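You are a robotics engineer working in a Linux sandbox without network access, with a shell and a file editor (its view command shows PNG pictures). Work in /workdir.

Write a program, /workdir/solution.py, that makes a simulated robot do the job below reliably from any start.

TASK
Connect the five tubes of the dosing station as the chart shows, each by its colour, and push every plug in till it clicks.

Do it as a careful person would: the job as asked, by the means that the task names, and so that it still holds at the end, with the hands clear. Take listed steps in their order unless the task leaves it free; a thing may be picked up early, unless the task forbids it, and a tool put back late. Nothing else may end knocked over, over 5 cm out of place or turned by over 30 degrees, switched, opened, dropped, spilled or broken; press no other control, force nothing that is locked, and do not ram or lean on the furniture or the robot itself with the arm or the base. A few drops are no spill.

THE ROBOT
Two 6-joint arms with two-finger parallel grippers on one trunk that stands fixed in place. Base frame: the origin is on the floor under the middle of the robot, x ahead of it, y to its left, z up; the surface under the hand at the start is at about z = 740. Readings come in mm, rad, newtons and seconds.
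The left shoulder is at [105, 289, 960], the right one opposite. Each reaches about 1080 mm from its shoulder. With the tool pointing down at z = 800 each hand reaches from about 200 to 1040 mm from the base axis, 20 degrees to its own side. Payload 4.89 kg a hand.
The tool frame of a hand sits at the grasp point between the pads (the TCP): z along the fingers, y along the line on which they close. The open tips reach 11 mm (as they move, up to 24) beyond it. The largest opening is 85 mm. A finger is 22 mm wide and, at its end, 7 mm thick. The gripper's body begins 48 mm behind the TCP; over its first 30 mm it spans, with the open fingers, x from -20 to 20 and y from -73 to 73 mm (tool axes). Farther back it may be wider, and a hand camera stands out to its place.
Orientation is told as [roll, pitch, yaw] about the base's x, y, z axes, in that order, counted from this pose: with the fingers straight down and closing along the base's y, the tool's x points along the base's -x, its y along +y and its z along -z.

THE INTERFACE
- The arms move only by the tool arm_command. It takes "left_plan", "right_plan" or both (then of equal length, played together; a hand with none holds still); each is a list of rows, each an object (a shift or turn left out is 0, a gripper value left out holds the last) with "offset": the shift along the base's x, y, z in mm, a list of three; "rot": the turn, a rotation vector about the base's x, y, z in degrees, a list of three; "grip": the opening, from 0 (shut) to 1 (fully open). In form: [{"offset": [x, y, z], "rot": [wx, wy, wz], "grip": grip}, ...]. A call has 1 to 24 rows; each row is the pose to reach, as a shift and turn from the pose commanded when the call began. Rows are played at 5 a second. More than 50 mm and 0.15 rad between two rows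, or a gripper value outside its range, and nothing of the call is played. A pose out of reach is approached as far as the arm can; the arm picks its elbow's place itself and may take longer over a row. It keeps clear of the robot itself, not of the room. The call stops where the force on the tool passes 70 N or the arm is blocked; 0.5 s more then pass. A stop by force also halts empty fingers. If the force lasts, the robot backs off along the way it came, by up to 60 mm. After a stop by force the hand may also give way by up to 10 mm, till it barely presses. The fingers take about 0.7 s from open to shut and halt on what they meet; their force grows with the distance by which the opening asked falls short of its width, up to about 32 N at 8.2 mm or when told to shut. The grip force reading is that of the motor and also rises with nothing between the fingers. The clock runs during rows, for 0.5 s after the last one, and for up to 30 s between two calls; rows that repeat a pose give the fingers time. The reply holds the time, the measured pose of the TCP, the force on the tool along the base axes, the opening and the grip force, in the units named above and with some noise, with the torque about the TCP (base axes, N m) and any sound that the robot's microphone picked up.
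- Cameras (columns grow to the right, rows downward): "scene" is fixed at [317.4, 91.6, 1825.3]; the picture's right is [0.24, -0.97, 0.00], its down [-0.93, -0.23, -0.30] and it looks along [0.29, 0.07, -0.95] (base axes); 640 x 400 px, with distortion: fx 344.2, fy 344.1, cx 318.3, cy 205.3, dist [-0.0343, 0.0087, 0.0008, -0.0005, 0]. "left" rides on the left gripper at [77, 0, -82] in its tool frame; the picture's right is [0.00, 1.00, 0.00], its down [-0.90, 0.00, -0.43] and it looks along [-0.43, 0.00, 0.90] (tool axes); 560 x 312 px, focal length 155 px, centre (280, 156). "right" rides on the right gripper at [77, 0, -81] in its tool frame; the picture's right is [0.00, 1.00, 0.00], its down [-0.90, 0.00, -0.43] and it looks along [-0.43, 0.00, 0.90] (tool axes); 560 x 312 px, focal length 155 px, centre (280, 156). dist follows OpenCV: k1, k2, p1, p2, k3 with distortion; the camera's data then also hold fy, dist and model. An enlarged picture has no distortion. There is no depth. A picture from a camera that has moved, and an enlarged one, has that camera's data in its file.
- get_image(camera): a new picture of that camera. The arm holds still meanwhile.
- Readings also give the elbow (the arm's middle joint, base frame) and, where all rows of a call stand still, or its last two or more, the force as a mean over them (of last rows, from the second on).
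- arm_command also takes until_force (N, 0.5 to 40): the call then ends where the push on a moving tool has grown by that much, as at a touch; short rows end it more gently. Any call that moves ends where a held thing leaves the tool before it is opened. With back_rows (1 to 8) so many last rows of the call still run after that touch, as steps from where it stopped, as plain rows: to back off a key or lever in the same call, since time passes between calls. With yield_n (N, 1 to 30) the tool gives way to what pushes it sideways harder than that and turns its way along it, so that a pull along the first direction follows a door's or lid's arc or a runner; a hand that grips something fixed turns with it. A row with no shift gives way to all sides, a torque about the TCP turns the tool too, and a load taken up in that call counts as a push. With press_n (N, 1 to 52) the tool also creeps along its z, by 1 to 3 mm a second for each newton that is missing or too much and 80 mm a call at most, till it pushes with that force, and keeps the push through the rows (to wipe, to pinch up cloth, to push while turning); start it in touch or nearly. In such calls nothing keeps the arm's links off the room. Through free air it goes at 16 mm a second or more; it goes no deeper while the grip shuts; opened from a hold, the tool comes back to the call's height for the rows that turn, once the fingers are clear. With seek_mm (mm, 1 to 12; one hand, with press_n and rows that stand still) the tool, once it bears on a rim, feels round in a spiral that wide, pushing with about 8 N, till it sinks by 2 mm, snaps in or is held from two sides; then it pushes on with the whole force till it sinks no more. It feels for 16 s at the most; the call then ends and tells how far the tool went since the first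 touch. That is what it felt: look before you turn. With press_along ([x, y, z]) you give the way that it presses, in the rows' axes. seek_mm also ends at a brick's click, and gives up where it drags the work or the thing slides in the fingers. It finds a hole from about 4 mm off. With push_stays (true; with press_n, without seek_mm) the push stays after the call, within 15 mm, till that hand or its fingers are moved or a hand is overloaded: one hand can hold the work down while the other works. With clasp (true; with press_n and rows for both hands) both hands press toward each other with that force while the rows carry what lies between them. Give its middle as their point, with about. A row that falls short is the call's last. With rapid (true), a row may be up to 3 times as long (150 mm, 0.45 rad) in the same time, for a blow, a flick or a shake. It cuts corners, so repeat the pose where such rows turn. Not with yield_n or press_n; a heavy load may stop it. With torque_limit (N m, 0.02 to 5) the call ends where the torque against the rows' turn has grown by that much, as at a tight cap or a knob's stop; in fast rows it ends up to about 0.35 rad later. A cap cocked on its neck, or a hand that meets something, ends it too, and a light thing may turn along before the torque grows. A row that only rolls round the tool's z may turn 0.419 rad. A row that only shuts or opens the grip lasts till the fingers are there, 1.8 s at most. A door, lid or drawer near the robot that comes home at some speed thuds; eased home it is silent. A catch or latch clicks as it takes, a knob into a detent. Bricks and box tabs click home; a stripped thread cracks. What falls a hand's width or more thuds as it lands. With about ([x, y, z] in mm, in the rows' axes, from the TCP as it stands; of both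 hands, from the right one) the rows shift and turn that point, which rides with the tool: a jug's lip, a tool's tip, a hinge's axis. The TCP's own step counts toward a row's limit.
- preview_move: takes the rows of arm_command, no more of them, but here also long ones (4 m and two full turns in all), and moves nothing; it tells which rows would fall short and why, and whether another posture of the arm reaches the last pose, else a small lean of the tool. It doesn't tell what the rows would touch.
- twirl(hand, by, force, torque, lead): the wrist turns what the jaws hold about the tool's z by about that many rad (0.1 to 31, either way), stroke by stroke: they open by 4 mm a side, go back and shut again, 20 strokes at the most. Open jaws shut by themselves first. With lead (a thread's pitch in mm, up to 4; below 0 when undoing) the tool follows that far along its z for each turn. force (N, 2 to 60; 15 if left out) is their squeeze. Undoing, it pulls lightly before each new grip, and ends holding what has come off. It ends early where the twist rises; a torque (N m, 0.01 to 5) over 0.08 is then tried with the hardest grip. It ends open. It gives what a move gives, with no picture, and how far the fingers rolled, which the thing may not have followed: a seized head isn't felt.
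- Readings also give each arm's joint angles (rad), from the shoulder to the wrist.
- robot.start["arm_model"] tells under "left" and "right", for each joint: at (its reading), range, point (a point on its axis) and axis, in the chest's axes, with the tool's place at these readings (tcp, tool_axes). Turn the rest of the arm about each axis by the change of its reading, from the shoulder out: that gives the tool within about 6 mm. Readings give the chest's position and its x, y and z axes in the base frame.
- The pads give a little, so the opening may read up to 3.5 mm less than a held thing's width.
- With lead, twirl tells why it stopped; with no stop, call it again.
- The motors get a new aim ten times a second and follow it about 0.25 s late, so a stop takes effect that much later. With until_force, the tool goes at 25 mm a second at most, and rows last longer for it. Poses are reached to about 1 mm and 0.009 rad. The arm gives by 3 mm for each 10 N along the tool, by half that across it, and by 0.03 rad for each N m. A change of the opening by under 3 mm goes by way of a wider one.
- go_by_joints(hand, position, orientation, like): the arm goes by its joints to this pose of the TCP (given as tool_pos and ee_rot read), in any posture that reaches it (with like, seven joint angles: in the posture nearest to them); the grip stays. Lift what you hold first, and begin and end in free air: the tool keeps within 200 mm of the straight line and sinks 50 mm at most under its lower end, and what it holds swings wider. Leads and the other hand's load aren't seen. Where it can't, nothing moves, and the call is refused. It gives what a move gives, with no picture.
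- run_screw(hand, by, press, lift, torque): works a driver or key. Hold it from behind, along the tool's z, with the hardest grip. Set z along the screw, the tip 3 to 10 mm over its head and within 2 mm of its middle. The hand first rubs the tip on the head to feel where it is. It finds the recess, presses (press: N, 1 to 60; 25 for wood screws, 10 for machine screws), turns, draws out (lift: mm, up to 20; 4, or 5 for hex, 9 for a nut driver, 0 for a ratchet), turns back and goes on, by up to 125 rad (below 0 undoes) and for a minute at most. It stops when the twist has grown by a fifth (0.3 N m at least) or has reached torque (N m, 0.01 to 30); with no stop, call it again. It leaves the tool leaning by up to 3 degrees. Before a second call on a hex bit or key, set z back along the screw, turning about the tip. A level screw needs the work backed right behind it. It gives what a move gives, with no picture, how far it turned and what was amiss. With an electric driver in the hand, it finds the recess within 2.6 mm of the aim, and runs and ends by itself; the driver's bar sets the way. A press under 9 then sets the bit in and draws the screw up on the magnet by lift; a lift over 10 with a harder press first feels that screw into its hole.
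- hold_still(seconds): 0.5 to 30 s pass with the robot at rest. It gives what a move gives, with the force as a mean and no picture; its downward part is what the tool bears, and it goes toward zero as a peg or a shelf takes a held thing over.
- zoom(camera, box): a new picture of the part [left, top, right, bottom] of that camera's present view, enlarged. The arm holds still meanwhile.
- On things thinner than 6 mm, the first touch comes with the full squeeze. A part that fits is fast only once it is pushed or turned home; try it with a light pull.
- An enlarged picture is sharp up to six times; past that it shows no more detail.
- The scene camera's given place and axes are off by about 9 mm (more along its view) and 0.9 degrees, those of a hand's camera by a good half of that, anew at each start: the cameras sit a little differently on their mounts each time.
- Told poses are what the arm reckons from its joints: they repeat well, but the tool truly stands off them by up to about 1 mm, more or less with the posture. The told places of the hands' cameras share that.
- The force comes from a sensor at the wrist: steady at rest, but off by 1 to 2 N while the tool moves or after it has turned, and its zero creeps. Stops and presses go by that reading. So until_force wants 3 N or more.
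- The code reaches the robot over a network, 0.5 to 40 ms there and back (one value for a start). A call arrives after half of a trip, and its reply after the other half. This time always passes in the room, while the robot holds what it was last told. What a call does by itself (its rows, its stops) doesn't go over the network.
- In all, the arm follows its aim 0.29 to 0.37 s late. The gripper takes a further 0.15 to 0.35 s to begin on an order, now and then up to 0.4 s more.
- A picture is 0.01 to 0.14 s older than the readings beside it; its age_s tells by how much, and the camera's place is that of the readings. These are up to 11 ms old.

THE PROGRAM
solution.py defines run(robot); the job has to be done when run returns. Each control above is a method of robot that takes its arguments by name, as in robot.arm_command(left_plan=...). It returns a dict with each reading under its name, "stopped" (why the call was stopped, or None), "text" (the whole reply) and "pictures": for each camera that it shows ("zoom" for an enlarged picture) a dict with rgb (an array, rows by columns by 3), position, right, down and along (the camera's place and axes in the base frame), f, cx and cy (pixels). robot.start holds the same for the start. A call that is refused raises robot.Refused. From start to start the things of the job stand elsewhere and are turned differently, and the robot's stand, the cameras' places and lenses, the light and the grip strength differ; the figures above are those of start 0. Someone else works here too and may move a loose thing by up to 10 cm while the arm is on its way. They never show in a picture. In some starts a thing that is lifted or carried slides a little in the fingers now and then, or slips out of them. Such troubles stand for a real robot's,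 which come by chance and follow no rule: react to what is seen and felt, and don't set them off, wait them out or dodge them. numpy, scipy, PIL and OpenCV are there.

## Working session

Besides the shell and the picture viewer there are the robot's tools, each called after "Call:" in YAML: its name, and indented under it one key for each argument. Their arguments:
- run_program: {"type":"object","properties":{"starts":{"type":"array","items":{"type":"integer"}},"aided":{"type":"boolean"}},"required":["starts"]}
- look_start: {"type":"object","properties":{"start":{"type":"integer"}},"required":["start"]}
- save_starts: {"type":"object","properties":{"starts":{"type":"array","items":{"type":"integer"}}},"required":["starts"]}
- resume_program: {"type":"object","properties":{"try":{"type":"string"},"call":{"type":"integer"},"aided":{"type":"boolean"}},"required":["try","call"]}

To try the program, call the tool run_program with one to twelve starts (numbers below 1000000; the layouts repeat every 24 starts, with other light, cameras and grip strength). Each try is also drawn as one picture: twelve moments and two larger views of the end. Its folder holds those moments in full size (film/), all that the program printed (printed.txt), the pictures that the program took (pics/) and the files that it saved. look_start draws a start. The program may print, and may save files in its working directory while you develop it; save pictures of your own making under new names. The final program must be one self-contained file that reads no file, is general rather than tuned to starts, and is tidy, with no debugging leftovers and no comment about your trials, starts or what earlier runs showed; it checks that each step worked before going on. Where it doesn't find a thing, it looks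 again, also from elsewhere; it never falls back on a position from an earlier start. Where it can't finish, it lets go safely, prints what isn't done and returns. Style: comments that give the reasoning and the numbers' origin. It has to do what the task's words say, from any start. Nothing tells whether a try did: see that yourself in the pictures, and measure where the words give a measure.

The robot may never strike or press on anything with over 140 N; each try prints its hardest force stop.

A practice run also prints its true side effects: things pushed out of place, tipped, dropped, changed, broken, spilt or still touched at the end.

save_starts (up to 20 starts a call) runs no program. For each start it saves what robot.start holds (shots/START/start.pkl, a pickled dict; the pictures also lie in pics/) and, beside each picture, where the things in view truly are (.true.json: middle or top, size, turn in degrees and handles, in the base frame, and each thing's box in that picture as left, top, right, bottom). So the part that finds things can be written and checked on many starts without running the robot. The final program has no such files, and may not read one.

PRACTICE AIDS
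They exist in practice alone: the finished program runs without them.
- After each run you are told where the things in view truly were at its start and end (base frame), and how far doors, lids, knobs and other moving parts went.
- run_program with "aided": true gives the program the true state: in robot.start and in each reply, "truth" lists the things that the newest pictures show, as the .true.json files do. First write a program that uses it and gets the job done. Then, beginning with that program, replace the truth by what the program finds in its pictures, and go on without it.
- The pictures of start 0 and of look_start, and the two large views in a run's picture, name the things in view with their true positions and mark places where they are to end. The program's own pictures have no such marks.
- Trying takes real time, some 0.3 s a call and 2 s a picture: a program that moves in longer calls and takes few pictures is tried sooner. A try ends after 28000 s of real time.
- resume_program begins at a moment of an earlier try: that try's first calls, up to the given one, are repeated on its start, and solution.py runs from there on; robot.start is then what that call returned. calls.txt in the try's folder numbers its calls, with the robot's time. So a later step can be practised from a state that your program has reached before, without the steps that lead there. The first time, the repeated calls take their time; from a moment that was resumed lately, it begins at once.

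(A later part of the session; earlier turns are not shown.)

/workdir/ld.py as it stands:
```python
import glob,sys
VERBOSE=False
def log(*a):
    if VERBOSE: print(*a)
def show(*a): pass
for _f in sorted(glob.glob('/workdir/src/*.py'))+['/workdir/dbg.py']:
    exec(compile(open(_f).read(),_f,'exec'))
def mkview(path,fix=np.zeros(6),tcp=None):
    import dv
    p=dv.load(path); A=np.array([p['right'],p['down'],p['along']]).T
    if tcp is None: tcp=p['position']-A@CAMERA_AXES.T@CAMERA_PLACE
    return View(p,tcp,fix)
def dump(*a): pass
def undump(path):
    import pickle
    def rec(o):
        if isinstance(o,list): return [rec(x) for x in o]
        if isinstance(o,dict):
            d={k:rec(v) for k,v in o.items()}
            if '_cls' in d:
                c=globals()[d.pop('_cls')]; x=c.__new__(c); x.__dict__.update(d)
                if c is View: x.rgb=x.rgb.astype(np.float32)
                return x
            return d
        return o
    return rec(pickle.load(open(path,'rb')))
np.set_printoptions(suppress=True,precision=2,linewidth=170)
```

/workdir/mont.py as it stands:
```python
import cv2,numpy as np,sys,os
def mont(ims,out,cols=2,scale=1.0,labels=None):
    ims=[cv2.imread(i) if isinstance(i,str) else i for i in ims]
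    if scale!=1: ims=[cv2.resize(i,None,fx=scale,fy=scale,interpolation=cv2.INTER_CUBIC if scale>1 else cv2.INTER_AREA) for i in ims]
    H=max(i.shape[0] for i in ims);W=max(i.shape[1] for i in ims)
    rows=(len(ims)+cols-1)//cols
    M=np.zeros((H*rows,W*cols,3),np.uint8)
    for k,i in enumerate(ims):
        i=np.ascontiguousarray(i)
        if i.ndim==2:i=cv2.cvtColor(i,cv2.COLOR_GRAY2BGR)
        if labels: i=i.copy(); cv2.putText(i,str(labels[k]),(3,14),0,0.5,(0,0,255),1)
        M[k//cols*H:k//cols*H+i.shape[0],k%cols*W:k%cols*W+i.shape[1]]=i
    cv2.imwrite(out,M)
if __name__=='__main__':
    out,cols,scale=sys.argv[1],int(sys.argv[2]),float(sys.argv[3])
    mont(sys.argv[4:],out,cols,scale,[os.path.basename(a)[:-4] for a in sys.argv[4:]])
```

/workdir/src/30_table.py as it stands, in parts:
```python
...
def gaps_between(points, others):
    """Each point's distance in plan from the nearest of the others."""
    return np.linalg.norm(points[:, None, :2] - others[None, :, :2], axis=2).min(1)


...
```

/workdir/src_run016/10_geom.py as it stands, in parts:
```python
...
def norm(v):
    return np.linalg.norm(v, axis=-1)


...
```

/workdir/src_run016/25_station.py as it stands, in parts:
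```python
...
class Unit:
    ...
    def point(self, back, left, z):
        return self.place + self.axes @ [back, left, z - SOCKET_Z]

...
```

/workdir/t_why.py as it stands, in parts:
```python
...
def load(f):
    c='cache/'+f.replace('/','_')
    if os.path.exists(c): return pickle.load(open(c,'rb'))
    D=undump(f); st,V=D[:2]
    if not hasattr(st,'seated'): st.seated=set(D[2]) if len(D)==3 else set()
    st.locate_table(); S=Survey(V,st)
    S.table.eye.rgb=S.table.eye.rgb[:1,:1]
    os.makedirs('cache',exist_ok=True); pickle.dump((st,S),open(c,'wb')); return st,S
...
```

Call:
run_program:
  starts: [191,179,176,188,190,175,171,184,172,174,168,189]

```text
start 191: the program ran to its end; ended at 605 s after 334 calls; force stops 0; side effects: none; picture: runs/017_start191/film.png
truly, at the start (base frame, mm): blue tube middle [641.0, 322.0, 745.0]; blue plug middle [615.0, 507.0, 748.0], turned 8.0 degrees; blue plug middle [665.0, 136.0, 748.0], turned 8.0 degrees; blue tube middle [568.0, 170.0, 745.0]; blue plug middle [547.0, 356.0, 748.0], turned 15.0 degrees; blue plug middle [559.0, -17.0, 748.0], turned -7.0 degrees; white tube middle [468.0, 37.0, 745.0]; white plug middle [460.0, 224.0, 748.0], turned 2.0 degrees; white plug middle [474.0, -150.0, 748.0], turned 2.0 degrees; yellow tube middle [598.0, -9.0, 745.0]; yellow plug middle [614.0, 177.0, 748.0], turned -5.0 degrees; yellow plug middle [584.0, -196.0, 748.0], turned -5.0 degrees; yellow tube middle [582.0, 124.0, 749.0]; yellow plug middle [490.0, 277.0, 748.0], turned 45.0 degrees; yellow plug middle [584.0, -56.0, 748.0], turned -18.0 degrees; developer can middle [820.0, 475.0, 851.0], turned -90.0 degrees
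truly, at the end (base frame, mm): blue tube middle [630.0, 421.0, 770.0]; blue plug middle [728.0, 475.0, 790.0], turned -90.0 degrees; blue plug middle [728.0, 380.0, 790.0], turned 90.0 degrees; blue tube middle [630.0, 232.0, 772.0]; blue plug middle [727.0, 320.0, 790.0], turned -90.0 degrees; blue plug middle [712.0, 130.0, 790.0], turned 90.0 degrees; white tube middle [624.0, 147.0, 775.0]; white plug middle [728.0, 225.0, 790.0], turned -90.0 degrees; white plug middle [712.0, 73.0, 790.0], turned 91.0 degrees; yellow tube middle [624.0, -159.0, 772.0]; yellow plug middle [728.0, -120.0, 790.0], turned -90.0 degrees; yellow plug middle [715.0, -222.0, 790.0], turned 87.0 degrees; yellow tube middle [623.0, -33.0, 771.0]; yellow plug middle [712.0, 18.0, 790.0], turned -90.0 degrees; yellow plug middle [728.0, -60.0, 790.0], turned 90.0 degrees
All five tubes are connected.

start 179: the program ran to its end; ended at 736 s after 388 calls; force stops 0; side effects: none; picture: runs/017_start179/film.png
truly, at the start (base frame, mm): blue tube middle [542.0, 183.0, 745.0]; blue plug middle [653.0, 316.0, 748.0], turned -23.0 degrees; blue plug middle [388.0, 129.0, 703.0], turned -91.0 degrees; blue tube middle [592.0, 167.0, 747.0]; blue plug middle [567.0, 351.0, 748.0], turned 8.0 degrees; blue plug middle [656.0, -8.0, 748.0], turned 27.0 degrees; white tube middle [501.0, 244.0, 745.0]; white plug middle [528.0, 429.0, 748.0], turned -8.0 degrees; white plug middle [475.0, 58.0, 748.0], turned -6.0 degrees; yellow tube middle [636.0, -43.0, 749.0]; yellow plug middle [693.0, 135.0, 748.0], turned -21.0 degrees; yellow plug middle [596.0, -226.0, 748.0], turned -11.0 degrees; yellow tube middle [558.0, 68.0, 747.0]; yellow plug middle [589.0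, 251.0, 749.0], turned -24.0 degrees; yellow plug middle [569.0, -118.0, 748.0], turned 8.0 degrees; gum can middle [819.0, -215.0, 851.0], turned -90.0 degrees
truly, at the end (base frame, mm): blue tube middle [631.0, 408.0, 770.0]; blue plug middle [726.0, 474.0, 790.0], turned -89.0 degrees; blue plug middle [726.0, 379.0, 790.0], turned 91.0 degrees; blue tube middle [638.0, 221.0, 776.0]; blue plug middle [727.0, 320.0, 790.0], turned -89.0 degrees; blue plug middle [728.0, 128.0, 790.0], turned 90.0 degrees; white tube middle [631.0, 144.0, 777.0]; white plug middle [726.0, 225.0, 790.0], turned -90.0 degrees; white plug middle [727.0, 72.0, 790.0], turned 90.0 degrees; yellow tube middle [629.0, -161.0, 770.0]; yellow plug middle [727.0, -121.0, 790.0], turned -90.0 degrees; yellow plug middle [727.0, -215.0, 790.0], turned 90.0 degrees; yellow tube middle [629.0, -31.0, 771.0]; yellow plug middle [726.0, 16.0, 790.0], turned -90.0 degrees; yellow plug middle [727.0, -61.0, 790.0], turned 90.0 degrees
All five tubes are connected.

start 176: the program ran to its end; ended at 529 s after 305 calls; force stops 0; side effects: none; picture: runs/017_start176/film.png
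truly, at the start (base frame, mm): blue tube middle [657.0, 245.0, 745.0]; blue plug middle [637.0, 431.0, 748.0], turned 6.0 degrees; blue plug middle [675.0, 58.0, 748.0], turned 6.0 degrees; blue tube middle [581.0, 317.0, 745.0]; blue plug middle [590.0, 504.0, 748.0], turned -3.0 degrees; blue plug middle [573.0, 129.0, 748.0], turned -3.0 degrees; white tube middle [593.0, 132.0, 745.0]; white plug middle [619.0, 318.0, 748.0], turned -8.0 degrees; white plug middle [568.0, -54.0, 748.0], turned -8.0 degrees; yellow tube middle [596.0, -18.0, 745.0]; yellow plug middle [628.0, 166.0, 748.0], turned -14.0 degrees; yellow plug middle [576.0, -205.0, 748.0], turned -6.0 degrees; yellow tube middle [515.0, 59.0, 745.0]; yellow plug middle [522.0, 246.0, 748.0], turned -2.0 degrees; yellow plug middle [508.0, -129.0, 748.0], turned -2.0 degrees; gum can middle [780.0, -218.0, 851.0], turned -93.0 degrees
truly, at the end (base frame, mm): blue tube middle [637.0, 219.0, 774.0]; blue plug middle [728.0, 320.0, 790.0], turned -90.0 degrees; blue plug middle [727.0, 128.0, 790.0], turned 90.0 degrees; blue tube middle [622.0, 426.0, 771.0]; blue plug middle [715.0, 470.0, 790.0], turned -87.0 degrees; blue plug middle [728.0, 380.0, 790.0], turned 90.0 degrees; white tube middle [608.0, 133.0, 771.0]; white plug middle [672.0, 221.0, 790.0], turned -90.0 degrees; white plug middle [727.0, 72.0, 790.0], turned 90.0 degrees; yellow tube middle [611.0, -147.0, 772.0]; yellow plug middle [726.0, -121.0, 790.0], turned -90.0 degrees; yellow plug middle [687.0, -213.0, 790.0], turned 87.0 degrees; yellow tube middle [629.0, -30.0, 771.0]; yellow plug middle [727.0, 16.0, 790.0], turned -90.0 degrees; yellow plug middle [727.0, -61.0, 790.0], turned 90.0 degrees
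All five tubes are connected.

start 188: the program ran to its end; ended at 558 s after 310 calls; force stops 0; side effects: none; picture: runs/017_start188/film.png
truly, at the start (base frame, mm): blue tube middle [641.0, 192.0, 745.0]; blue plug middle [638.0, 380.0, 748.0], turned 1.0 degrees; blue plug middle [643.0, 5.0, 748.0], turned 1.0 degrees; blue tube middle [571.0, 156.0, 745.0]; blue plug middle [577.0, 343.0, 748.0], turned -2.0 degrees; blue plug middle [567.0, -32.0, 748.0], turned -2.0 degrees; white tube middle [487.0, 183.0, 745.0]; white plug middle [494.0, 371.0, 748.0], turned -2.0 degrees; white plug middle [478.0, -4.0, 748.0], turned -2.0 degrees; yellow tube middle [686.0, -72.0, 745.0]; yellow plug middle [706.0, 115.0, 748.0], turned -6.0 degrees; yellow plug middle [669.0, -258.0, 748.0], turned -6.0 degrees; yellow tube middle [507.0, 71.0, 745.0]; yellow plug middle [536.0, 256.0, 748.0], turned -9.0 degrees; yellow plug middle [477.0, -114.0, 748.0], turned -9.0 degrees; gum pump middle [819.0, -91.0, 796.0], turned -90.0 degrees
truly, at the end (base frame, mm): blue tube middle [612.0, 405.0, 772.0]; blue plug middle [685.0, 473.0, 790.0], turned -85.0 degrees; blue plug middle [727.0, 380.0, 790.0], turned 90.0 degrees; blue tube middle [638.0, 229.0, 773.0]; blue plug middle [728.0, 320.0, 790.0], turned -90.0 degrees; blue plug middle [727.0, 128.0, 790.0], turned 90.0 degrees; white tube middle [632.0, 143.0, 775.0]; white plug middle [727.0, 225.0, 790.0], turned -89.0 degrees; white plug middle [727.0, 72.0, 790.0], turned 90.0 degrees; yellow tube middle [629.0, -160.0, 772.0]; yellow plug middle [727.0, -121.0, 790.0], turned -91.0 degrees; yellow plug middle [727.0, -215.0, 790.0], turned 90.0 degrees; yellow tube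 middle [629.0, -30.0, 772.0]; yellow plug middle [728.0, 16.0, 790.0], turned -90.0 degrees; yellow plug middle [727.0, -61.0, 790.0], turned 90.0 degrees
All five tubes are connected.

start 190: the program ran to its end; ended at 628 s after 349 calls; force stops 0; side effects: none; picture: runs/017_start190/film.png
truly, at the start (base frame, mm): blue tube middle [611.0, 284.0, 745.0]; blue plug middle [628.0, 471.0, 748.0], turned -6.0 degrees; blue plug middle [591.0, 97.0, 748.0], turned -6.0 degrees; blue tube middle [512.0, 339.0, 745.0]; blue plug middle [506.0, 526.0, 748.0], turned 2.0 degrees; blue plug middle [520.0, 152.0, 748.0], turned 2.0 degrees; white tube middle [536.0, 173.0, 745.0]; white plug middle [541.0, 360.0, 748.0], turned -2.0 degrees; white plug middle [530.0, -15.0, 748.0], turned -2.0 degrees; yellow tube middle [565.0, 42.0, 745.0]; yellow plug middle [559.0, 230.0, 748.0], turned 2.0 degrees; yellow plug middle [573.0, -145.0, 748.0], turned 2.0 degrees; yellow tube middle [501.0, 59.0, 745.0]; yellow plug middle [497.0, 247.0, 748.0], turned 1.0 degrees; yellow plug middle [504.0, -128.0, 748.0], turned 1.0 degrees; gum can middle [741.0, -167.0, 851.0], turned -93.0 degrees
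truly, at the end (base frame, mm): blue tube middle [587.0, 270.0, 775.0]; blue plug middle [677.0, 370.0, 790.0], turned -90.0 degrees; blue plug middle [677.0, 178.0, 790.0], turned 90.0 degrees; blue tube middle [576.0, 477.0, 772.0]; blue plug middle [671.0, 528.0, 790.0], turned -78.0 degrees; blue plug middle [678.0, 430.0, 790.0], turned 90.0 degrees; white tube middle [573.0, 187.0, 775.0]; white plug middle [657.0, 271.0, 790.0], turned -89.0 degrees; white plug middle [677.0, 122.0, 790.0], turned 90.0 degrees; yellow tube middle [567.0, -100.0, 771.0]; yellow plug middle [677.0, -71.0, 790.0], turned -90.0 degrees; yellow plug middle [649.0, -163.0, 790.0], turned 87.0 degrees; yellow tube middle [579.0, 20.0, 771.0]; yellow plug middle [677.0, 66.0, 790.0], turned -90.0 degrees; yellow plug middle [678.0, -11.0, 790.0], turned 90.0 degrees
All five tubes are connected.

start 175: the program ran to its end; ended at 667 s after 357 calls; force stops 0; side effects: none; picture: runs/017_start175/film.png
truly, at the start (base frame, mm): blue tube middle [674.0, 182.0, 748.0]; blue plug middle [690.0, 368.0, 748.0], turned -10.0 degrees; blue plug middle [700.0, 0.0, 749.0], turned 19.0 degrees; blue tube middle [551.0, 212.0, 745.0]; blue plug middle [535.0, 399.0, 748.0], turned 6.0 degrees; blue plug middle [566.0, 26.0, 748.0], turned 3.0 degrees; white tube middle [488.0, 90.0, 745.0]; white plug middle [509.0, 276.0, 748.0], turned -2.0 degrees; white plug middle [451.0, -94.0, 748.0], turned -13.0 degrees; yellow tube middle [637.0, -59.0, 745.0]; yellow plug middle [684.0, 122.0, 748.0], turned -12.0 degrees; yellow plug middle [598.0, -242.0, 748.0], turned -12.0 degrees; yellow tube middle [581.0, 21.0, 745.0]; yellow plug middle [598.0, 208.0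, 748.0], turned -6.0 degrees; yellow plug middle [555.0, -165.0, 748.0], turned -8.0 degrees; developer can middle [791.0, 480.0, 851.0], turned -83.0 degrees
truly, at the end (base frame, mm): blue tube middle [635.0, 222.0, 772.0]; blue plug middle [727.0, 320.0, 790.0], turned -90.0 degrees; blue plug middle [723.0, 131.0, 790.0], turned 90.0 degrees; blue tube middle [615.0, 419.0, 771.0]; blue plug middle [700.0, 469.0, 790.0], turned -83.0 degrees; blue plug middle [727.0, 380.0, 790.0], turned 90.0 degrees; white tube middle [629.0, 146.0, 775.0]; white plug middle [727.0, 225.0, 790.0], turned -90.0 degrees; white plug middle [723.0, 75.0, 790.0], turned 90.0 degrees; yellow tube middle [627.0, -159.0, 771.0]; yellow plug middle [728.0, -121.0, 790.0], turned -90.0 degrees; yellow plug middle [723.0, -215.0, 790.0], turned 91.0 degrees; yellow tube middle [627.0, -31.0, 772.0]; yellow plug middle [722.0, 19.0, 790.0], turned -90.0 degrees; yellow plug middle [727.0, -61.0, 790.0], turned 90.0 degrees
All five tubes are connected.

start 171: the program ran to its end; ended at 636 s after 348 calls; force stops 0; side effects: none; picture: runs/017_start171/film.png
truly, at the start (base frame, mm): blue tube middle [666.0, 237.0, 745.0]; blue plug middle [675.0, 425.0, 748.0], turned -3.0 degrees; blue plug middle [670.0, 50.0, 748.0], turned 4.0 degrees; blue tube middle [532.0, 214.0, 745.0]; blue plug middle [511.0, 400.0, 748.0], turned 7.0 degrees; blue plug middle [540.0, 28.0, 748.0], turned -4.0 degrees; white tube middle [483.0, 105.0, 745.0]; white plug middle [473.0, 293.0, 748.0], turned 3.0 degrees; white plug middle [493.0, -82.0, 748.0], turned 3.0 degrees; yellow tube middle [658.0, 0.0, 744.0]; yellow plug middle [679.0, 186.0, 748.0],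 turned -4.0 degrees; yellow plug middle [643.0, -187.0, 748.0], turned -5.0 degrees; yellow tube middle [558.0, -1.0, 745.0]; yellow plug middle [602.0, 181.0, 748.0], turned -15.0 degrees; yellow plug middle [507.0, -182.0, 748.0], turned -15.0 degrees; developer can middle [819.0, 475.0, 851.0], turned -90.0 degrees
truly, at the end (base frame, mm): blue tube middle [624.0, 423.0, 770.0]; blue plug middle [726.0, 475.0, 790.0], turned -90.0 degrees; blue plug middle [719.0, 382.0, 790.0], turned 91.0 degrees; blue tube middle [633.0, 227.0, 772.0]; blue plug middle [719.0, 321.0, 790.0], turned -89.0 degrees; blue plug middle [727.0, 128.0, 790.0], turned 90.0 degrees; white tube middle [632.0, 144.0, 775.0]; white plug middle [727.0, 225.0, 790.0], turned -90.0 degrees; white plug middle [727.0, 72.0, 790.0], turned 90.0 degrees; yellow tube middle [629.0, -15.0, 771.0]; yellow plug middle [727.0, 16.0, 790.0], turned -90.0 degrees; yellow plug middle [727.0, -61.0, 790.0], turned 90.0 degrees; yellow tube middle [620.0, -160.0, 772.0]; yellow plug middle [727.0, -121.0, 790.0], turned -90.0 degrees; yellow plug middle [711.0, -209.0, 790.0], turned 79.0 degrees
All five tubes are connected.

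start 184: the program ran to its end; ended at 766 s after 404 calls; force stops 0; side effects: none; picture: runs/017_start184/film.png
truly, at the start (base frame, mm): blue tube middle [674.0, 347.0, 745.0]; blue plug middle [696.0, 534.0, 748.0], turned -7.0 degrees; blue plug middle [650.0, 161.0, 748.0], turned -7.0 degrees; blue tube middle [580.0, 246.0, 745.0]; blue plug middle [588.0, 433.0, 748.0], turned -2.0 degrees; blue plug middle [575.0, 58.0, 748.0], turned -2.0 degrees; white tube middle [550.0, 118.0, 745.0]; white plug middle [512.0, 301.0, 748.0], turned 12.0 degrees; white plug middle [582.0, -66.0, 748.0], turned 11.0 degrees; yellow tube middle [660.0, 83.0, 745.0]; yellow plug middle [617.0, 266.0, 748.0], turned 13.0 degrees; yellow plug middle [704.0, -99.0, 748.0], turned 13.0 degrees; yellow tube middle [504.0, 23.0, 745.0]; yellow plug middle [448.0, 202.0, 748.0], turned 19.0 degrees; yellow plug middle [542.0, -160.0, 748.0], turned 8.0 degrees; gum can middle [797.0, -214.0, 851.0], turned -89.0 degrees
truly, at the end (base frame, mm): blue tube middle [625.0, 417.0, 772.0]; blue plug middle [719.0, 482.0, 790.0], turned -82.0 degrees; blue plug middle [728.0, 380.0, 790.0], turned 92.0 degrees; blue tube middle [636.0, 229.0, 777.0]; blue plug middle [727.0, 320.0, 790.0], turned -90.0 degrees; blue plug middle [727.0, 128.0, 790.0], turned 90.0 degrees; white tube middle [625.0, 138.0, 770.0]; white plug middle [709.0, 223.0, 790.0], turned -90.0 degrees; white plug middle [727.0, 72.0, 790.0], turned 90.0 degrees; yellow tube middle [631.0, -25.0, 776.0]; yellow plug middle [727.0, 16.0, 790.0], turned -90.0 degrees; yellow plug middle [728.0, -61.0, 790.0], turned 90.0 degrees; yellow tube middle [618.0, -171.0, 772.0]; yellow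 plug middle [727.0, -121.0, 790.0], turned -90.0 degrees; yellow plug middle [705.0, -216.0, 790.0], turned 91.0 degrees
All five tubes are connected.

start 172: the program ran to its end; ended at 601 s after 341 calls; force stops 0; side effects: none; picture: runs/017_start172/film.png
truly, at the start (base frame, mm): blue tube middle [738.0, 330.0, 745.0]; blue plug middle [742.0, 517.0, 748.0], turned -1.0 degrees; blue plug middle [733.0, 142.0, 748.0], turned -1.0 degrees; blue tube middle [605.0, 355.0, 745.0]; blue plug middle [591.0, 542.0, 748.0], turned 4.0 degrees; blue plug middle [632.0, 170.0, 748.0], turned 11.0 degrees; white tube middle [606.0, 207.0, 745.0]; white plug middle [574.0, 392.0, 748.0], turned 10.0 degrees; white plug middle [637.0, 23.0, 748.0], turned 10.0 degrees; yellow tube middle [671.0, 118.0, 745.0]; yellow plug middle [651.0, 305.0, 748.0], turned 7.0 degrees; yellow plug middle [694.0, -68.0, 748.0], turned 7.0 degrees; yellow tube middle [599.0, 41.0, 745.0]; yellow plug middle [565.0, 225.0, 748.0], turned 10.0 degrees; yellow plug middle [632.0, -144.0, 748.0], turned 10.0 degrees; developer can middle [853.0, 582.0, 851.0], turned -90.0 degrees
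truly, at the end (base frame, mm): blue tube middle [689.0, 320.0, 770.0]; blue plug middle [777.0, 420.0, 790.0], turned -90.0 degrees; blue plug middle [777.0, 228.0, 790.0], turned 90.0 degrees; blue tube middle [670.0, 535.0, 772.0]; blue plug middle [761.0, 583.0, 790.0], turned -90.0 degrees; blue plug middle [776.0, 480.0, 790.0], turned 90.0 degrees; white tube middle [682.0, 243.0, 774.0]; white plug middle [777.0, 325.0, 790.0], turned -90.0 degrees; white plug middle [777.0, 172.0, 790.0], turned 90.0 degrees; yellow tube middle [678.0, 85.0, 772.0]; yellow plug middle [777.0, 116.0, 790.0], turned -90.0 degrees; yellow plug middle [777.0, 39.0, 790.0], turned 90.0 degrees; yellow tube middle [658.0, -60.0, 772.0]; yellow plug middle [777.0, -21.0, 790.0], turned -90.0 degrees; yellow plug middle [736.0, -113.0, 790.0], turned 85.0 degrees
All five tubes are connected.

start 174: the program ran to its end; ended at 502 s after 291 calls; force stops 0; side effects: none; picture: runs/017_start174/film.png
truly, at the start (base frame, mm): blue tube middle [662.0, 295.0, 745.0]; blue plug middle [650.0, 482.0, 748.0], turned 4.0 degrees; blue plug middle [673.0, 108.0, 748.0], turned 4.0 degrees; blue tube middle [541.0, 296.0, 745.0]; blue plug middle [511.0, 481.0, 748.0], turned 10.0 degrees; blue plug middle [573.0, 112.0, 748.0], turned 10.0 degrees; white tube middle [540.0, 96.0, 745.0]; white plug middle [516.0, 282.0, 748.0], turned 7.0 degrees; white plug middle [563.0, -90.0, 748.0], turned 7.0 degrees; yellow tube middle [609.0, 6.0, 745.0]; yellow plug middle [601.0, 193.0, 748.0], turned 3.0 degrees; yellow plug middle [618.0, -182.0, 748.0], turned 3.0 degrees; yellow tube middle [494.0, -53.0, 745.0]; yellow plug middle [523.0, 133.0, 748.0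], turned -9.0 degrees; yellow plug middle [464.0, -238.0, 748.0], turned -9.0 degrees; gum pump middle [819.0, -91.0, 796.0], turned -90.0 degrees
truly, at the end (base frame, mm): blue tube middle [638.0, 218.0, 770.0]; blue plug middle [728.0, 317.0, 790.0], turned -89.0 degrees; blue plug middle [726.0, 128.0, 790.0], turned 90.0 degrees; blue tube middle [625.0, 435.0, 772.0]; blue plug middle [720.0, 478.0, 790.0], turned -93.0 degrees; blue plug middle [727.0, 377.0, 790.0], turned 90.0 degrees; white tube middle [633.0, 143.0, 773.0]; white plug middle [727.0, 225.0, 790.0], turned -90.0 degrees; white plug middle [728.0, 72.0, 790.0], turned 90.0 degrees; yellow tube middle [629.0, -15.0, 770.0]; yellow plug middle [727.0, 16.0, 790.0], turned -90.0 degrees; yellow plug middle [727.0, -61.0, 790.0], turned 90.0 degrees; yellow tube middle [629.0, -175.0, 771.0]; yellow plug middle [727.0, -121.0, 790.0], turned -90.0 degrees; yellow plug middle [727.0, -215.0, 790.0], turned 90.0 degrees
All five tubes are connected.

start 168: the program ran to its end; ended at 573 s after 326 calls; force stops 0; side effects: none; picture: runs/017_start168/film.png
truly, at the start (base frame, mm): blue tube middle [620.0, 391.0, 745.0]; blue plug middle [600.0, 577.0, 748.0], turned 6.0 degrees; blue plug middle [638.0, 204.0, 748.0], turned 6.0 degrees; blue tube middle [654.0, 204.0, 745.0]; blue plug middle [662.0, 391.0, 748.0], turned -2.0 degrees; blue plug middle [649.0, 16.0, 748.0], turned -2.0 degrees; white tube middle [522.0, 163.0, 745.0]; white plug middle [546.0, 349.0, 748.0], turned -8.0 degrees; white plug middle [497.0, -23.0, 748.0], turned -8.0 degrees; yellow tube middle [585.0, -9.0, 745.0]; yellow plug middle [583.0, 179.0, 748.0], turned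 1.0 degrees; yellow plug middle [589.0, -196.0, 748.0], turned 1.0 degrees; yellow tube middle [448.0, 27.0, 745.0]; yellow plug middle [464.0, 214.0, 748.0], turned -5.0 degrees; yellow plug middle [431.0, -160.0, 748.0], turned -5.0 degrees; gum can middle [741.0, -171.0, 851.0], turned -96.0 degrees
truly, at the end (base frame, mm): blue tube middle [566.0, 468.0, 772.0]; blue plug middle [649.0, 531.0, 790.0], turned -93.0 degrees; blue plug middle [676.0, 430.0, 790.0], turned 90.0 degrees; blue tube middle [584.0, 275.0, 777.0]; blue plug middle [676.0, 370.0, 790.0], turned -89.0 degrees; blue plug middle [672.0, 175.0, 790.0], turned 91.0 degrees; white tube middle [581.0, 192.0, 774.0]; white plug middle [676.0, 275.0, 790.0], turned -90.0 degrees; white plug middle [675.0, 119.0, 790.0], turned 91.0 degrees; yellow tube middle [567.0, -96.0, 772.0]; yellow plug middle [677.0, -71.0, 790.0], turned -90.0 degrees; yellow plug middle [648.0, -162.0, 790.0], turned 84.0 degrees; yellow tube middle [577.0, 17.0, 773.0]; yellow plug middle [675.0, 63.0, 790.0], turned -89.0 degrees; yellow plug middle [677.0, -11.0, 790.0], turned 90.0 degrees
All five tubes are connected.

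start 189: the program ran to its end; ended at 541 s after 308 calls; force stops 0; side effects: none; picture: runs/017_start189/film.png
truly, at the start (base frame, mm): blue tube middle [656.0, 232.0, 745.0]; blue plug middle [648.0, 419.0, 748.0], turned 3.0 degrees; blue plug middle [660.0, 44.0, 748.0], turned 2.0 degrees; blue tube middle [585.0, 318.0, 745.0]; blue plug middle [583.0, 506.0, 748.0], turned 2.0 degrees; blue plug middle [593.0, 131.0, 748.0], turned 2.0 degrees; white tube middle [427.0, 185.0, 745.0]; white plug middle [437.0, 372.0, 748.0], turned -3.0 degrees; white plug middle [416.0, -3.0, 748.0], turned -3.0 degrees; yellow tube middle [618.0, 106.0, 745.0]; yellow plug middle [596.0, 292.0, 748.0], turned 17.0 degrees; yellow plug middle [607.0, -80.0, 748.0], turned -6.0 degrees; yellow tube middle [458.0, -8.0, 745.0]; yellow plug middle [458.0, 179.0, 748.0], turned 0.0 degrees; yellow plug middle [456.0, -196.0, 748.0], turned 0.0 degrees; gum can middle [769.0, -165.0, 851.0], turned -90.0 degrees
truly, at the end (base frame, mm): blue tube middle [588.0, 270.0, 772.0]; blue plug middle [678.0, 370.0, 790.0], turned -90.0 degrees; blue plug middle [677.0, 178.0, 790.0], turned 90.0 degrees; blue tube middle [577.0, 479.0, 771.0]; blue plug middle [674.0, 520.0, 790.0], turned -87.0 degrees; blue plug middle [677.0, 430.0, 790.0], turned 90.0 degrees; white tube middle [582.0, 194.0, 774.0]; white plug middle [678.0, 275.0, 790.0], turned -90.0 degrees; white plug middle [677.0, 122.0, 790.0], turned 90.0 degrees; yellow tube middle [579.0, 35.0, 770.0]; yellow plug middle [677.0, 66.0, 790.0], turned -90.0 degrees; yellow plug middle [677.0, -11.0, 790.0], turned 90.0 degrees; yellow tube middle [578.0, -126.0, 772.0]; yellow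 plug middle [676.0, -71.0, 790.0], turned -89.0 degrees; yellow plug middle [677.0, -165.0, 790.0], turned 90.0 degrees
All five tubes are connected.
```

```bash
cd /workdir && python an.py 017; grep "scan\|hole off" runs/017_start176/log.txt | cut -c1-120; grep "scan WATER" runs/*_start{8,128,152,104}/log.txt
```

```text
017_start168 l:DcO l:DpI r:GcO r:GpI (seek 408) l:WcO l:FR <shift 104> l:DpO <shift 31n> l:FD l:FG l:GpO (?1035 ['GUM pump IN'] loops [8, 6, 10, 12, 12])
017_start171 <shift 59n> l:DcO <shift 69n> <shift 108> <shift 5n> l:DpI l:GpO l:FG r:GcO r:GpI (seek 821) l:DpO l:FD l:WcO l:FR
017_start172 l:GpO l:FG <shift 80> l:FD l:DpO l:DcO <shift 100> l:DpI r:GcO l:GpI l:WcO <shift 25n> l:FR
017_start174 l:GpO l:FG l:FD l:DpO l:DcO l:DpI l:WcO l:FR r:GcO r:GpI
017_start175 l:DcO l:DpI r:GcO <shift 113> r:GpI <shift 73> l:DpO l:FD l:WcO l:FR <shift 53n> l:GpO <shift 130> l:FG
017_start176 r:GcO <shift 7n> r:GpI l:FD l:DpO l:DcO l:DpI l:FR l:WcO l:GpO l:FG
017_start179 l:DcO <shift 93> l:DpI r:GcO <shift 23n> <shift 116> r:GpI l:FD <shift 299> <shift 7n> l:DpO l:GpO <shift 54> l:FG l:WcO l:FR
017_start184 <shift 119> <shift 97> l:FR l:WcO r:GcO r:GpI r:GpO <shift 365> CLINGS <shift 237> r:FG l:FD l:DpO (?1097 ['GUM can OUT'] loops [7, 13, 18, 13]) l:DcO (?1174 ['GUM can OUT'] loops [6, 12, 19, 14]) <shift 171> <shift 53> l:DpI
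017_start188 r:GcO (seek 163) r:GpI l:DcO (seek 357) <shift 4n> l:DpI (seek 497) l:DpO l:FD l:GpO l:FG l:FR (seek 954) l:WcO
017_start189 l:GpO l:FG l:DcO l:DpI <shift 90> l:DpO l:FD r:GcO r:GpI l:WcO l:FR
017_start190 r:GcO <shift 117n> r:GpI l:FD l:DpO (seek 447) l:DcO <shift 198> <shift 88> <shift 28n> l:DpI l:WcO (seek 875) l:FR (seek 959) l:FG l:GpO
017_start191 l:DcO <shift 36> l:DpI r:GcO (seek 395) <shift 9n> <shift 4n> r:GpI r:GpO (seek 654) r:FG l:DpO l:FD l:FR l:WcO
far 120 [0.46 0.74 0.78 0.92 0.97 1.  ]
near 120 [0.54 0.64 0.78 0.9  0.96 1.  ]
held1 120 [0.6  0.62 0.68 0.76 0.82 0.88]
held2 120 [0.5  0.58 0.68 0.77 0.84 0.86]
hole1 120 [0.05 0.07 0.16 0.49 1.01 2.55]
hole2 119 [0.03 0.04 0.09 0.3  0.57 0.99]
room 360 [5.38 6.23 6.93 7.9  8.81 9.83]
   13 scan FEED [738.1  67.3 790. ] 0.1
   36 scan GUM pump [739. -91. 790.] -0.0
   40 scan GUM can [ 700.2 -213.6  790. ] -3.0
   48 scan FEED [734.3  73.5 790. ] 0.7
   69 scan WATER can [684.8 221.5 790. ] 1.0
   71 scan DEV pump [740.4 350.4 790. ] -0.0
   75 scan DEV can [728.8 471.2 790. ] 3.5
  135 hole off [ 0.33 -0.2   0.  ]
  140 hole off [-0.18  0.03  0.  ]
  286 hole off [-0.09  0.13  0.  ]
  290 hole off [0.27 0.13 0.  ]
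  368 hole off [ 0.98 -0.08  0.  ]
  373 hole off [-0.48  0.1   0.  ]
  446 hole off [ 0.31 -0.13  0.  ]
  451 hole off [ 0.31 -0.16  0.  ]
  516 hole off [-0.89 -0.11  0.  ]
  522 hole off [0.56 0.14 0.  ]
  625 hole off [-0.29  0.28  0.  ]
  629 hole off [-0.15 -0.05  0.  ]
  704 hole off [ 0.43 -0.12  0.  ]
  708 hole off [-0.15  0.25  0.  ]
  784 hole off [-0.02  0.05  0.  ]
  788 hole off [ 0.55 -0.11  0.  ]
  854 hole off [ 2.06 -0.2   0.  ]
  858 hole off [-0.44  0.29  0.  ]
  941 hole off [ 0.16 -0.25  0.  ]
  946 hole off [-0.24  0.05  0.  ]
runs/013_start128/log.txt:   83 scan WATER can [683.3 221.4 790. ] 1.0
runs/016_start152/log.txt:  127 scan WATER can [683.3 221.1 790. ] 1.5
runs/012_start104/log.txt:   91 scan WATER can [684.1 220.9 790. ] 1.0
```

View /workdir/runs/017_start176/film.png

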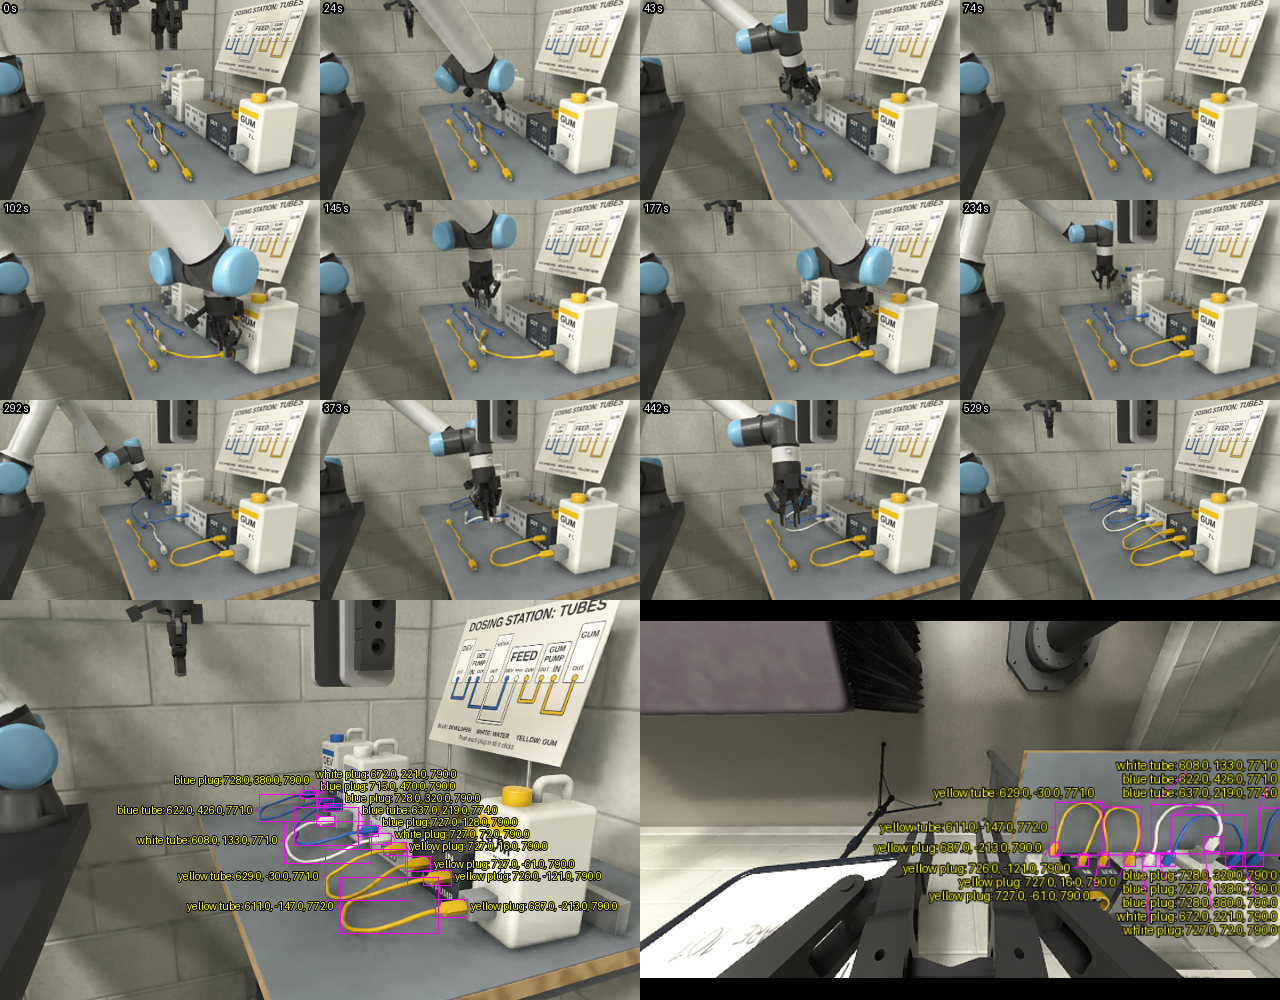

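```bash
cd /workdir && cat runs/01[1-7]_*/log.txt | grep TROUBLE | cut -c7- | sort | uniq -c; cat runs/01[1-7]_*/log.txt | grep " rows " | sed 's/.* w [-0-9.]* //' | sed 's/[0-9.]\+/N/g' | sort | uniq -c | sort -rn | head -20
cat > t_moved.py <<'EOF'
from t_why import *
import collections
L=collections.defaultdict(list)
for d in sorted(glob.glob('runs/01[3-7]_start*')):
    f=d+'/d001_survey.pkl'
    if not os.path.exists(f) or d[5:8] in('014','015'): continue
    st,S=load(f); n=int(d.split('start')[1])
    L[n%24].append((n,np.array([p.middle[:2] for t in S.tubes for p in t.plugs if p]),np.array([u.place[:2] for u in st.units.values()])))
for k,v in sorted(L.items()):
    for n,P,U in v[1:]:
        print(k,v[0][0],n,len(P),np.sort(gaps_between(P,v[0][1]))[-2:].round(0),norm(U-v[0][2]).max().round(0))
EOF
timeout 550 python t_moved.py
```

```text
      1 TROUBLE misplaced
      2 TROUBLE no free way for the left hand
      1 TROUBLE the fingers met something else
      1 TROUBLE the hole of DEV pump OUT is not where it was
     38 TROUBLE the right hand was stopped on its way
      1 TROUBLE the socket is not where it was
     11 TROUBLE the tube caught on something or slipped out
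  11894  
    502  snap
     67 stopped in row N (left hand): the force on the tool changed by as much as was asked; the commanded pose now lies on the row's line, as far along as the tool got 
     56 stopped in row N (left hand): it sank and bears again, or is held from two sides; the commanded pose is now the measured one snap
     21 stopped in row N (right hand): the force on the tool changed by as much as was asked; the commanded pose now lies on the row's line, as far along as the tool got 
     15 stopped in row N (right hand): it sank and bears again, or is held from two sides; the commanded pose is now the measured one snap
      1 stopped in row N (left hand): it sank and bears again, or is held from two sides; the commanded pose is now the measured one 
      1  thud, thud
3 147 171 10 [1. 2.] 2.0
4 124 172 10 [2. 2.] 2.0
6 126 174 10 [2. 2.] 2.0
7 151 175 10 [2. 2.] 2.0
8 128 152 10 [1. 1.] 1.0
8 128 176 10 [2. 2.] 3.0
11 131 155 9 [2. 3.] 2.0
11 131 179 9 [3. 3.] 2.0
16 136 160 10 [3. 3.] 2.0
16 136 184 10 [4. 5.] 1.0
20 140 164 10 [2. 3.] 1.0
20 140 188 10 [2. 3.] 2.0
21 141 165 10 [1. 2.] 1.0
21 141 189 10 [3. 3.] 2.0
22 142 166 10 [3. 3.] 2.0
22 142 190 10 [2. 2.] 2.0
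23 143 167 10 [2. 3.] 2.0
23 143 191 10 [2. 3.] 2.0
```

```bash
cd /workdir && ls shots shots/8 shots/8/pics; cat > t_moved2.py <<'EOF'
from t_why import *
import json
seen=set()
for d in sorted(glob.glob('runs/01[1-7]_start*'),reverse=True):
    f=d+'/d001_survey.pkl'; n=int(d.split('start')[1]); k=n%24
    if not os.path.exists(f) or d[5:8] in('014','015') or k in seen: continue
    try: st,S=load(f)
    except Exception as e: print(d,e); continue
    seen.add(k)
    T={}
    for j in glob.glob('shots/%d/**/*.true.json'%k,recursive=True):
        J=json.load(open(j)); J=J if isinstance(J,list) else J.get('things',J)
        for t in J: T[(t['name'],tuple(np.round(t.get('middle',t.get('top')))))]=t
    P=np.array([p.middle[:2] for t in S.tubes for p in t.plugs if p]); Q=np.array([m for (nm,m) in T if 'plug' in nm])
    U={nm:m for nm,m in T if 'plug' not in nm and 'tube' not in nm}
    names={'developer can':'DEV can','water can':'WATER can','gum can':'GUM can','gum pump':'GUM pump','developer pump':'DEV pump'}
    print(k,len(Q),np.sort(gaps_between(Q,P))[-2:].round(0),{nm:(np.array(m[:2])-st.units[names.get(nm,'FEED')].point(80,0,0)[:2]).round(0).tolist() for nm,m in U.items()}, 'fwd',[int(st.face-u.place[0]) for u in st.units.values()])
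EOF
timeout 550 python t_moved2.py
```

```text
shots:
0
1
10
11
12
13
14
15
16
17
18
19
2
20
21
22
23
3
4
5
6
7
8
9

shots/8:
pics
start.pkl

shots/8/pics:
000_left.json
000_left.png
000_left.true.json
000_right.json
000_right.png
000_right.true.json
000_scene.json
000_scene.png
000_scene.true.jsonAttributeError: 'NoneType' object has no attribute 'rint'

The above exception was the direct cause of the following exception:

Traceback (most recent call last):
  File "/workdir/t_moved2.py", line 13, in <module>
    for t in J: T[(t['name'],tuple(np.round(t.get('middle',t.get('top')))))]=t
                                   ~~~~~~~~^^^^^^^^^^^^^^^^^^^^^^^^^^^^^^
TypeError: loop of ufunc does not support argument 0 of type NoneType which has no callable rint method
```

```bash
cd /workdir && head -c 700 shots/8/pics/000_scene.true.json
```

```text
{"time_s": 0.0, "things": [{"name": "blue tube", "centre": [657.0, 245.0, 745.0], "corners": [[672.0, 83.0, 748.0], [640.0, 406.0, 748.0], [640.0, 406.0, 748.0], [672.0, 83.0, 748.0]], "top_z": 748.0, "box": [294, 210, 347, 263]}, {"name": "blue plug", "centre": [637.0, 431.0, 748.0], "size": [19.0, 16.0, 55.0], "yaw": 6.0, "tilt": 90, "foot_top_z": [740.0, 756.0], "box": [287, 203, 296, 212]}, {"name": "blue plug", "centre": [675.0, 58.0, 748.0], "size": [19.0, 16.0, 55.0], "yaw": 6.0, "tilt": 90, "foot_top_z": [740.0, 756.0], "box": [345, 261, 361, 277]}, {"name": "blue tube", "centre": [581.0, 317.0, 745.0], "corners": [[575.0, 155.0, 748.0], [589.0, 479.0, 748.0], [589.0, 479.0, 748.0], 
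```

```bash
cd /workdir && sed -i "s/t.get('middle',t.get('top'))/t['centre']/" t_moved2.py && timeout 550 python t_moved2.py | sort -n
```

```text
0 10 [3. 4.] {'developer can': [1.0, 1.0]} fwd [28, 1, 0, 3, 0, 28]
1 10 [3. 5.] {'gum can': [1.0, -1.0]} fwd [10, 1, 0, 0, 1, 6]
2 10 [3. 3.] {'gum can': [-0.0, 0.0]} fwd [8, 0, 5, 2, 16, 4]
3 10 [3. 4.] {'developer pump': [-0.0, -1.0]} fwd [0, 7, 0, 0, 0, 16]
4 10 [2. 3.] {'gum can': [0.0, -1.0]} fwd [16, 0, 1, 0, 0, 41]
5 10 [3. 3.] {'gum pump': [-1.0, -0.0]} fwd [20, 0, 0, 0, 0, 8]
6 10 [3. 4.] {'developer can': [1.0, 0.0]} fwd [7, 0, 0, 0, 0, 0]
7 10 [3. 3.] {'gum pump': [-0.0, 0.0]} fwd [27, 0, 0, 4, 0, 4]
8 10 [3. 3.] {'gum can': [-0.0, -0.0]} fwd [11, 0, 55, 0, 1, 40]
9 10 [3. 3.] {'gum can': [-1.0, -0.0]} fwd [9, 6, 3, 0, 8, 14]
10 10 [3. 4.] {'gum can': [0.0, 0.0]} fwd [18, 5, 0, 20, 2, 2]
11 10 [  5. 111.] {'developer can': [0.0, 1.0]} fwd [0, 0, 1, 0, 1, 1]
12 10 [2. 2.] {'gum can': [-1.0, -0.0]} fwd [14, 1, 19, 0, 0, 0]
13 10 [3. 4.] {'gum pump': [-2.0, 1.0]} fwd [10, 1, 1, 1, 0, 0]
14 10 [3. 4.] {'developer can': [-0.0, -0.0]} fwd [36, 0, 3, 0, 1, 16]
15 10 [3. 3.] {'gum can': [1.0, -1.0]} fwd [11, 0, 1, 0, 1, 10]
16 10 [4. 7.] {'gum can': [-1.0, -1.0]} fwd [10, 1, 19, 1, 0, 22]
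17 10 [3. 3.] {'gum can': [0.0, -1.0]} fwd [8, 0, 0, 0, 1, 1]
18 10 [3. 4.] {'gum pump': [4.0, 1.0]} fwd [0, 0, 0, 12, 2, 2]
19 10 [  4. 161.] {'gum can': [-1.0, 0.0]} fwd [12, 17, 0, 0, 0, 0]
20 10 [3. 3.] {'gum can': [-1.0, 0.0]} fwd [42, 0, 0, 0, 0, 0]
21 10 [4. 5.] {'gum pump': [-0.0, 0.0]} fwd [3, 0, 0, 0, 0, 0]
22 10 [3. 3.] {'gum can': [1.0, 1.0]} fwd [6, 0, 19, 0, 1, 29]
23 10 [4. 5.] {'developer can': [-0.0, -0.0]} fwd [0, 0, 0, 15, 0, 12]
```

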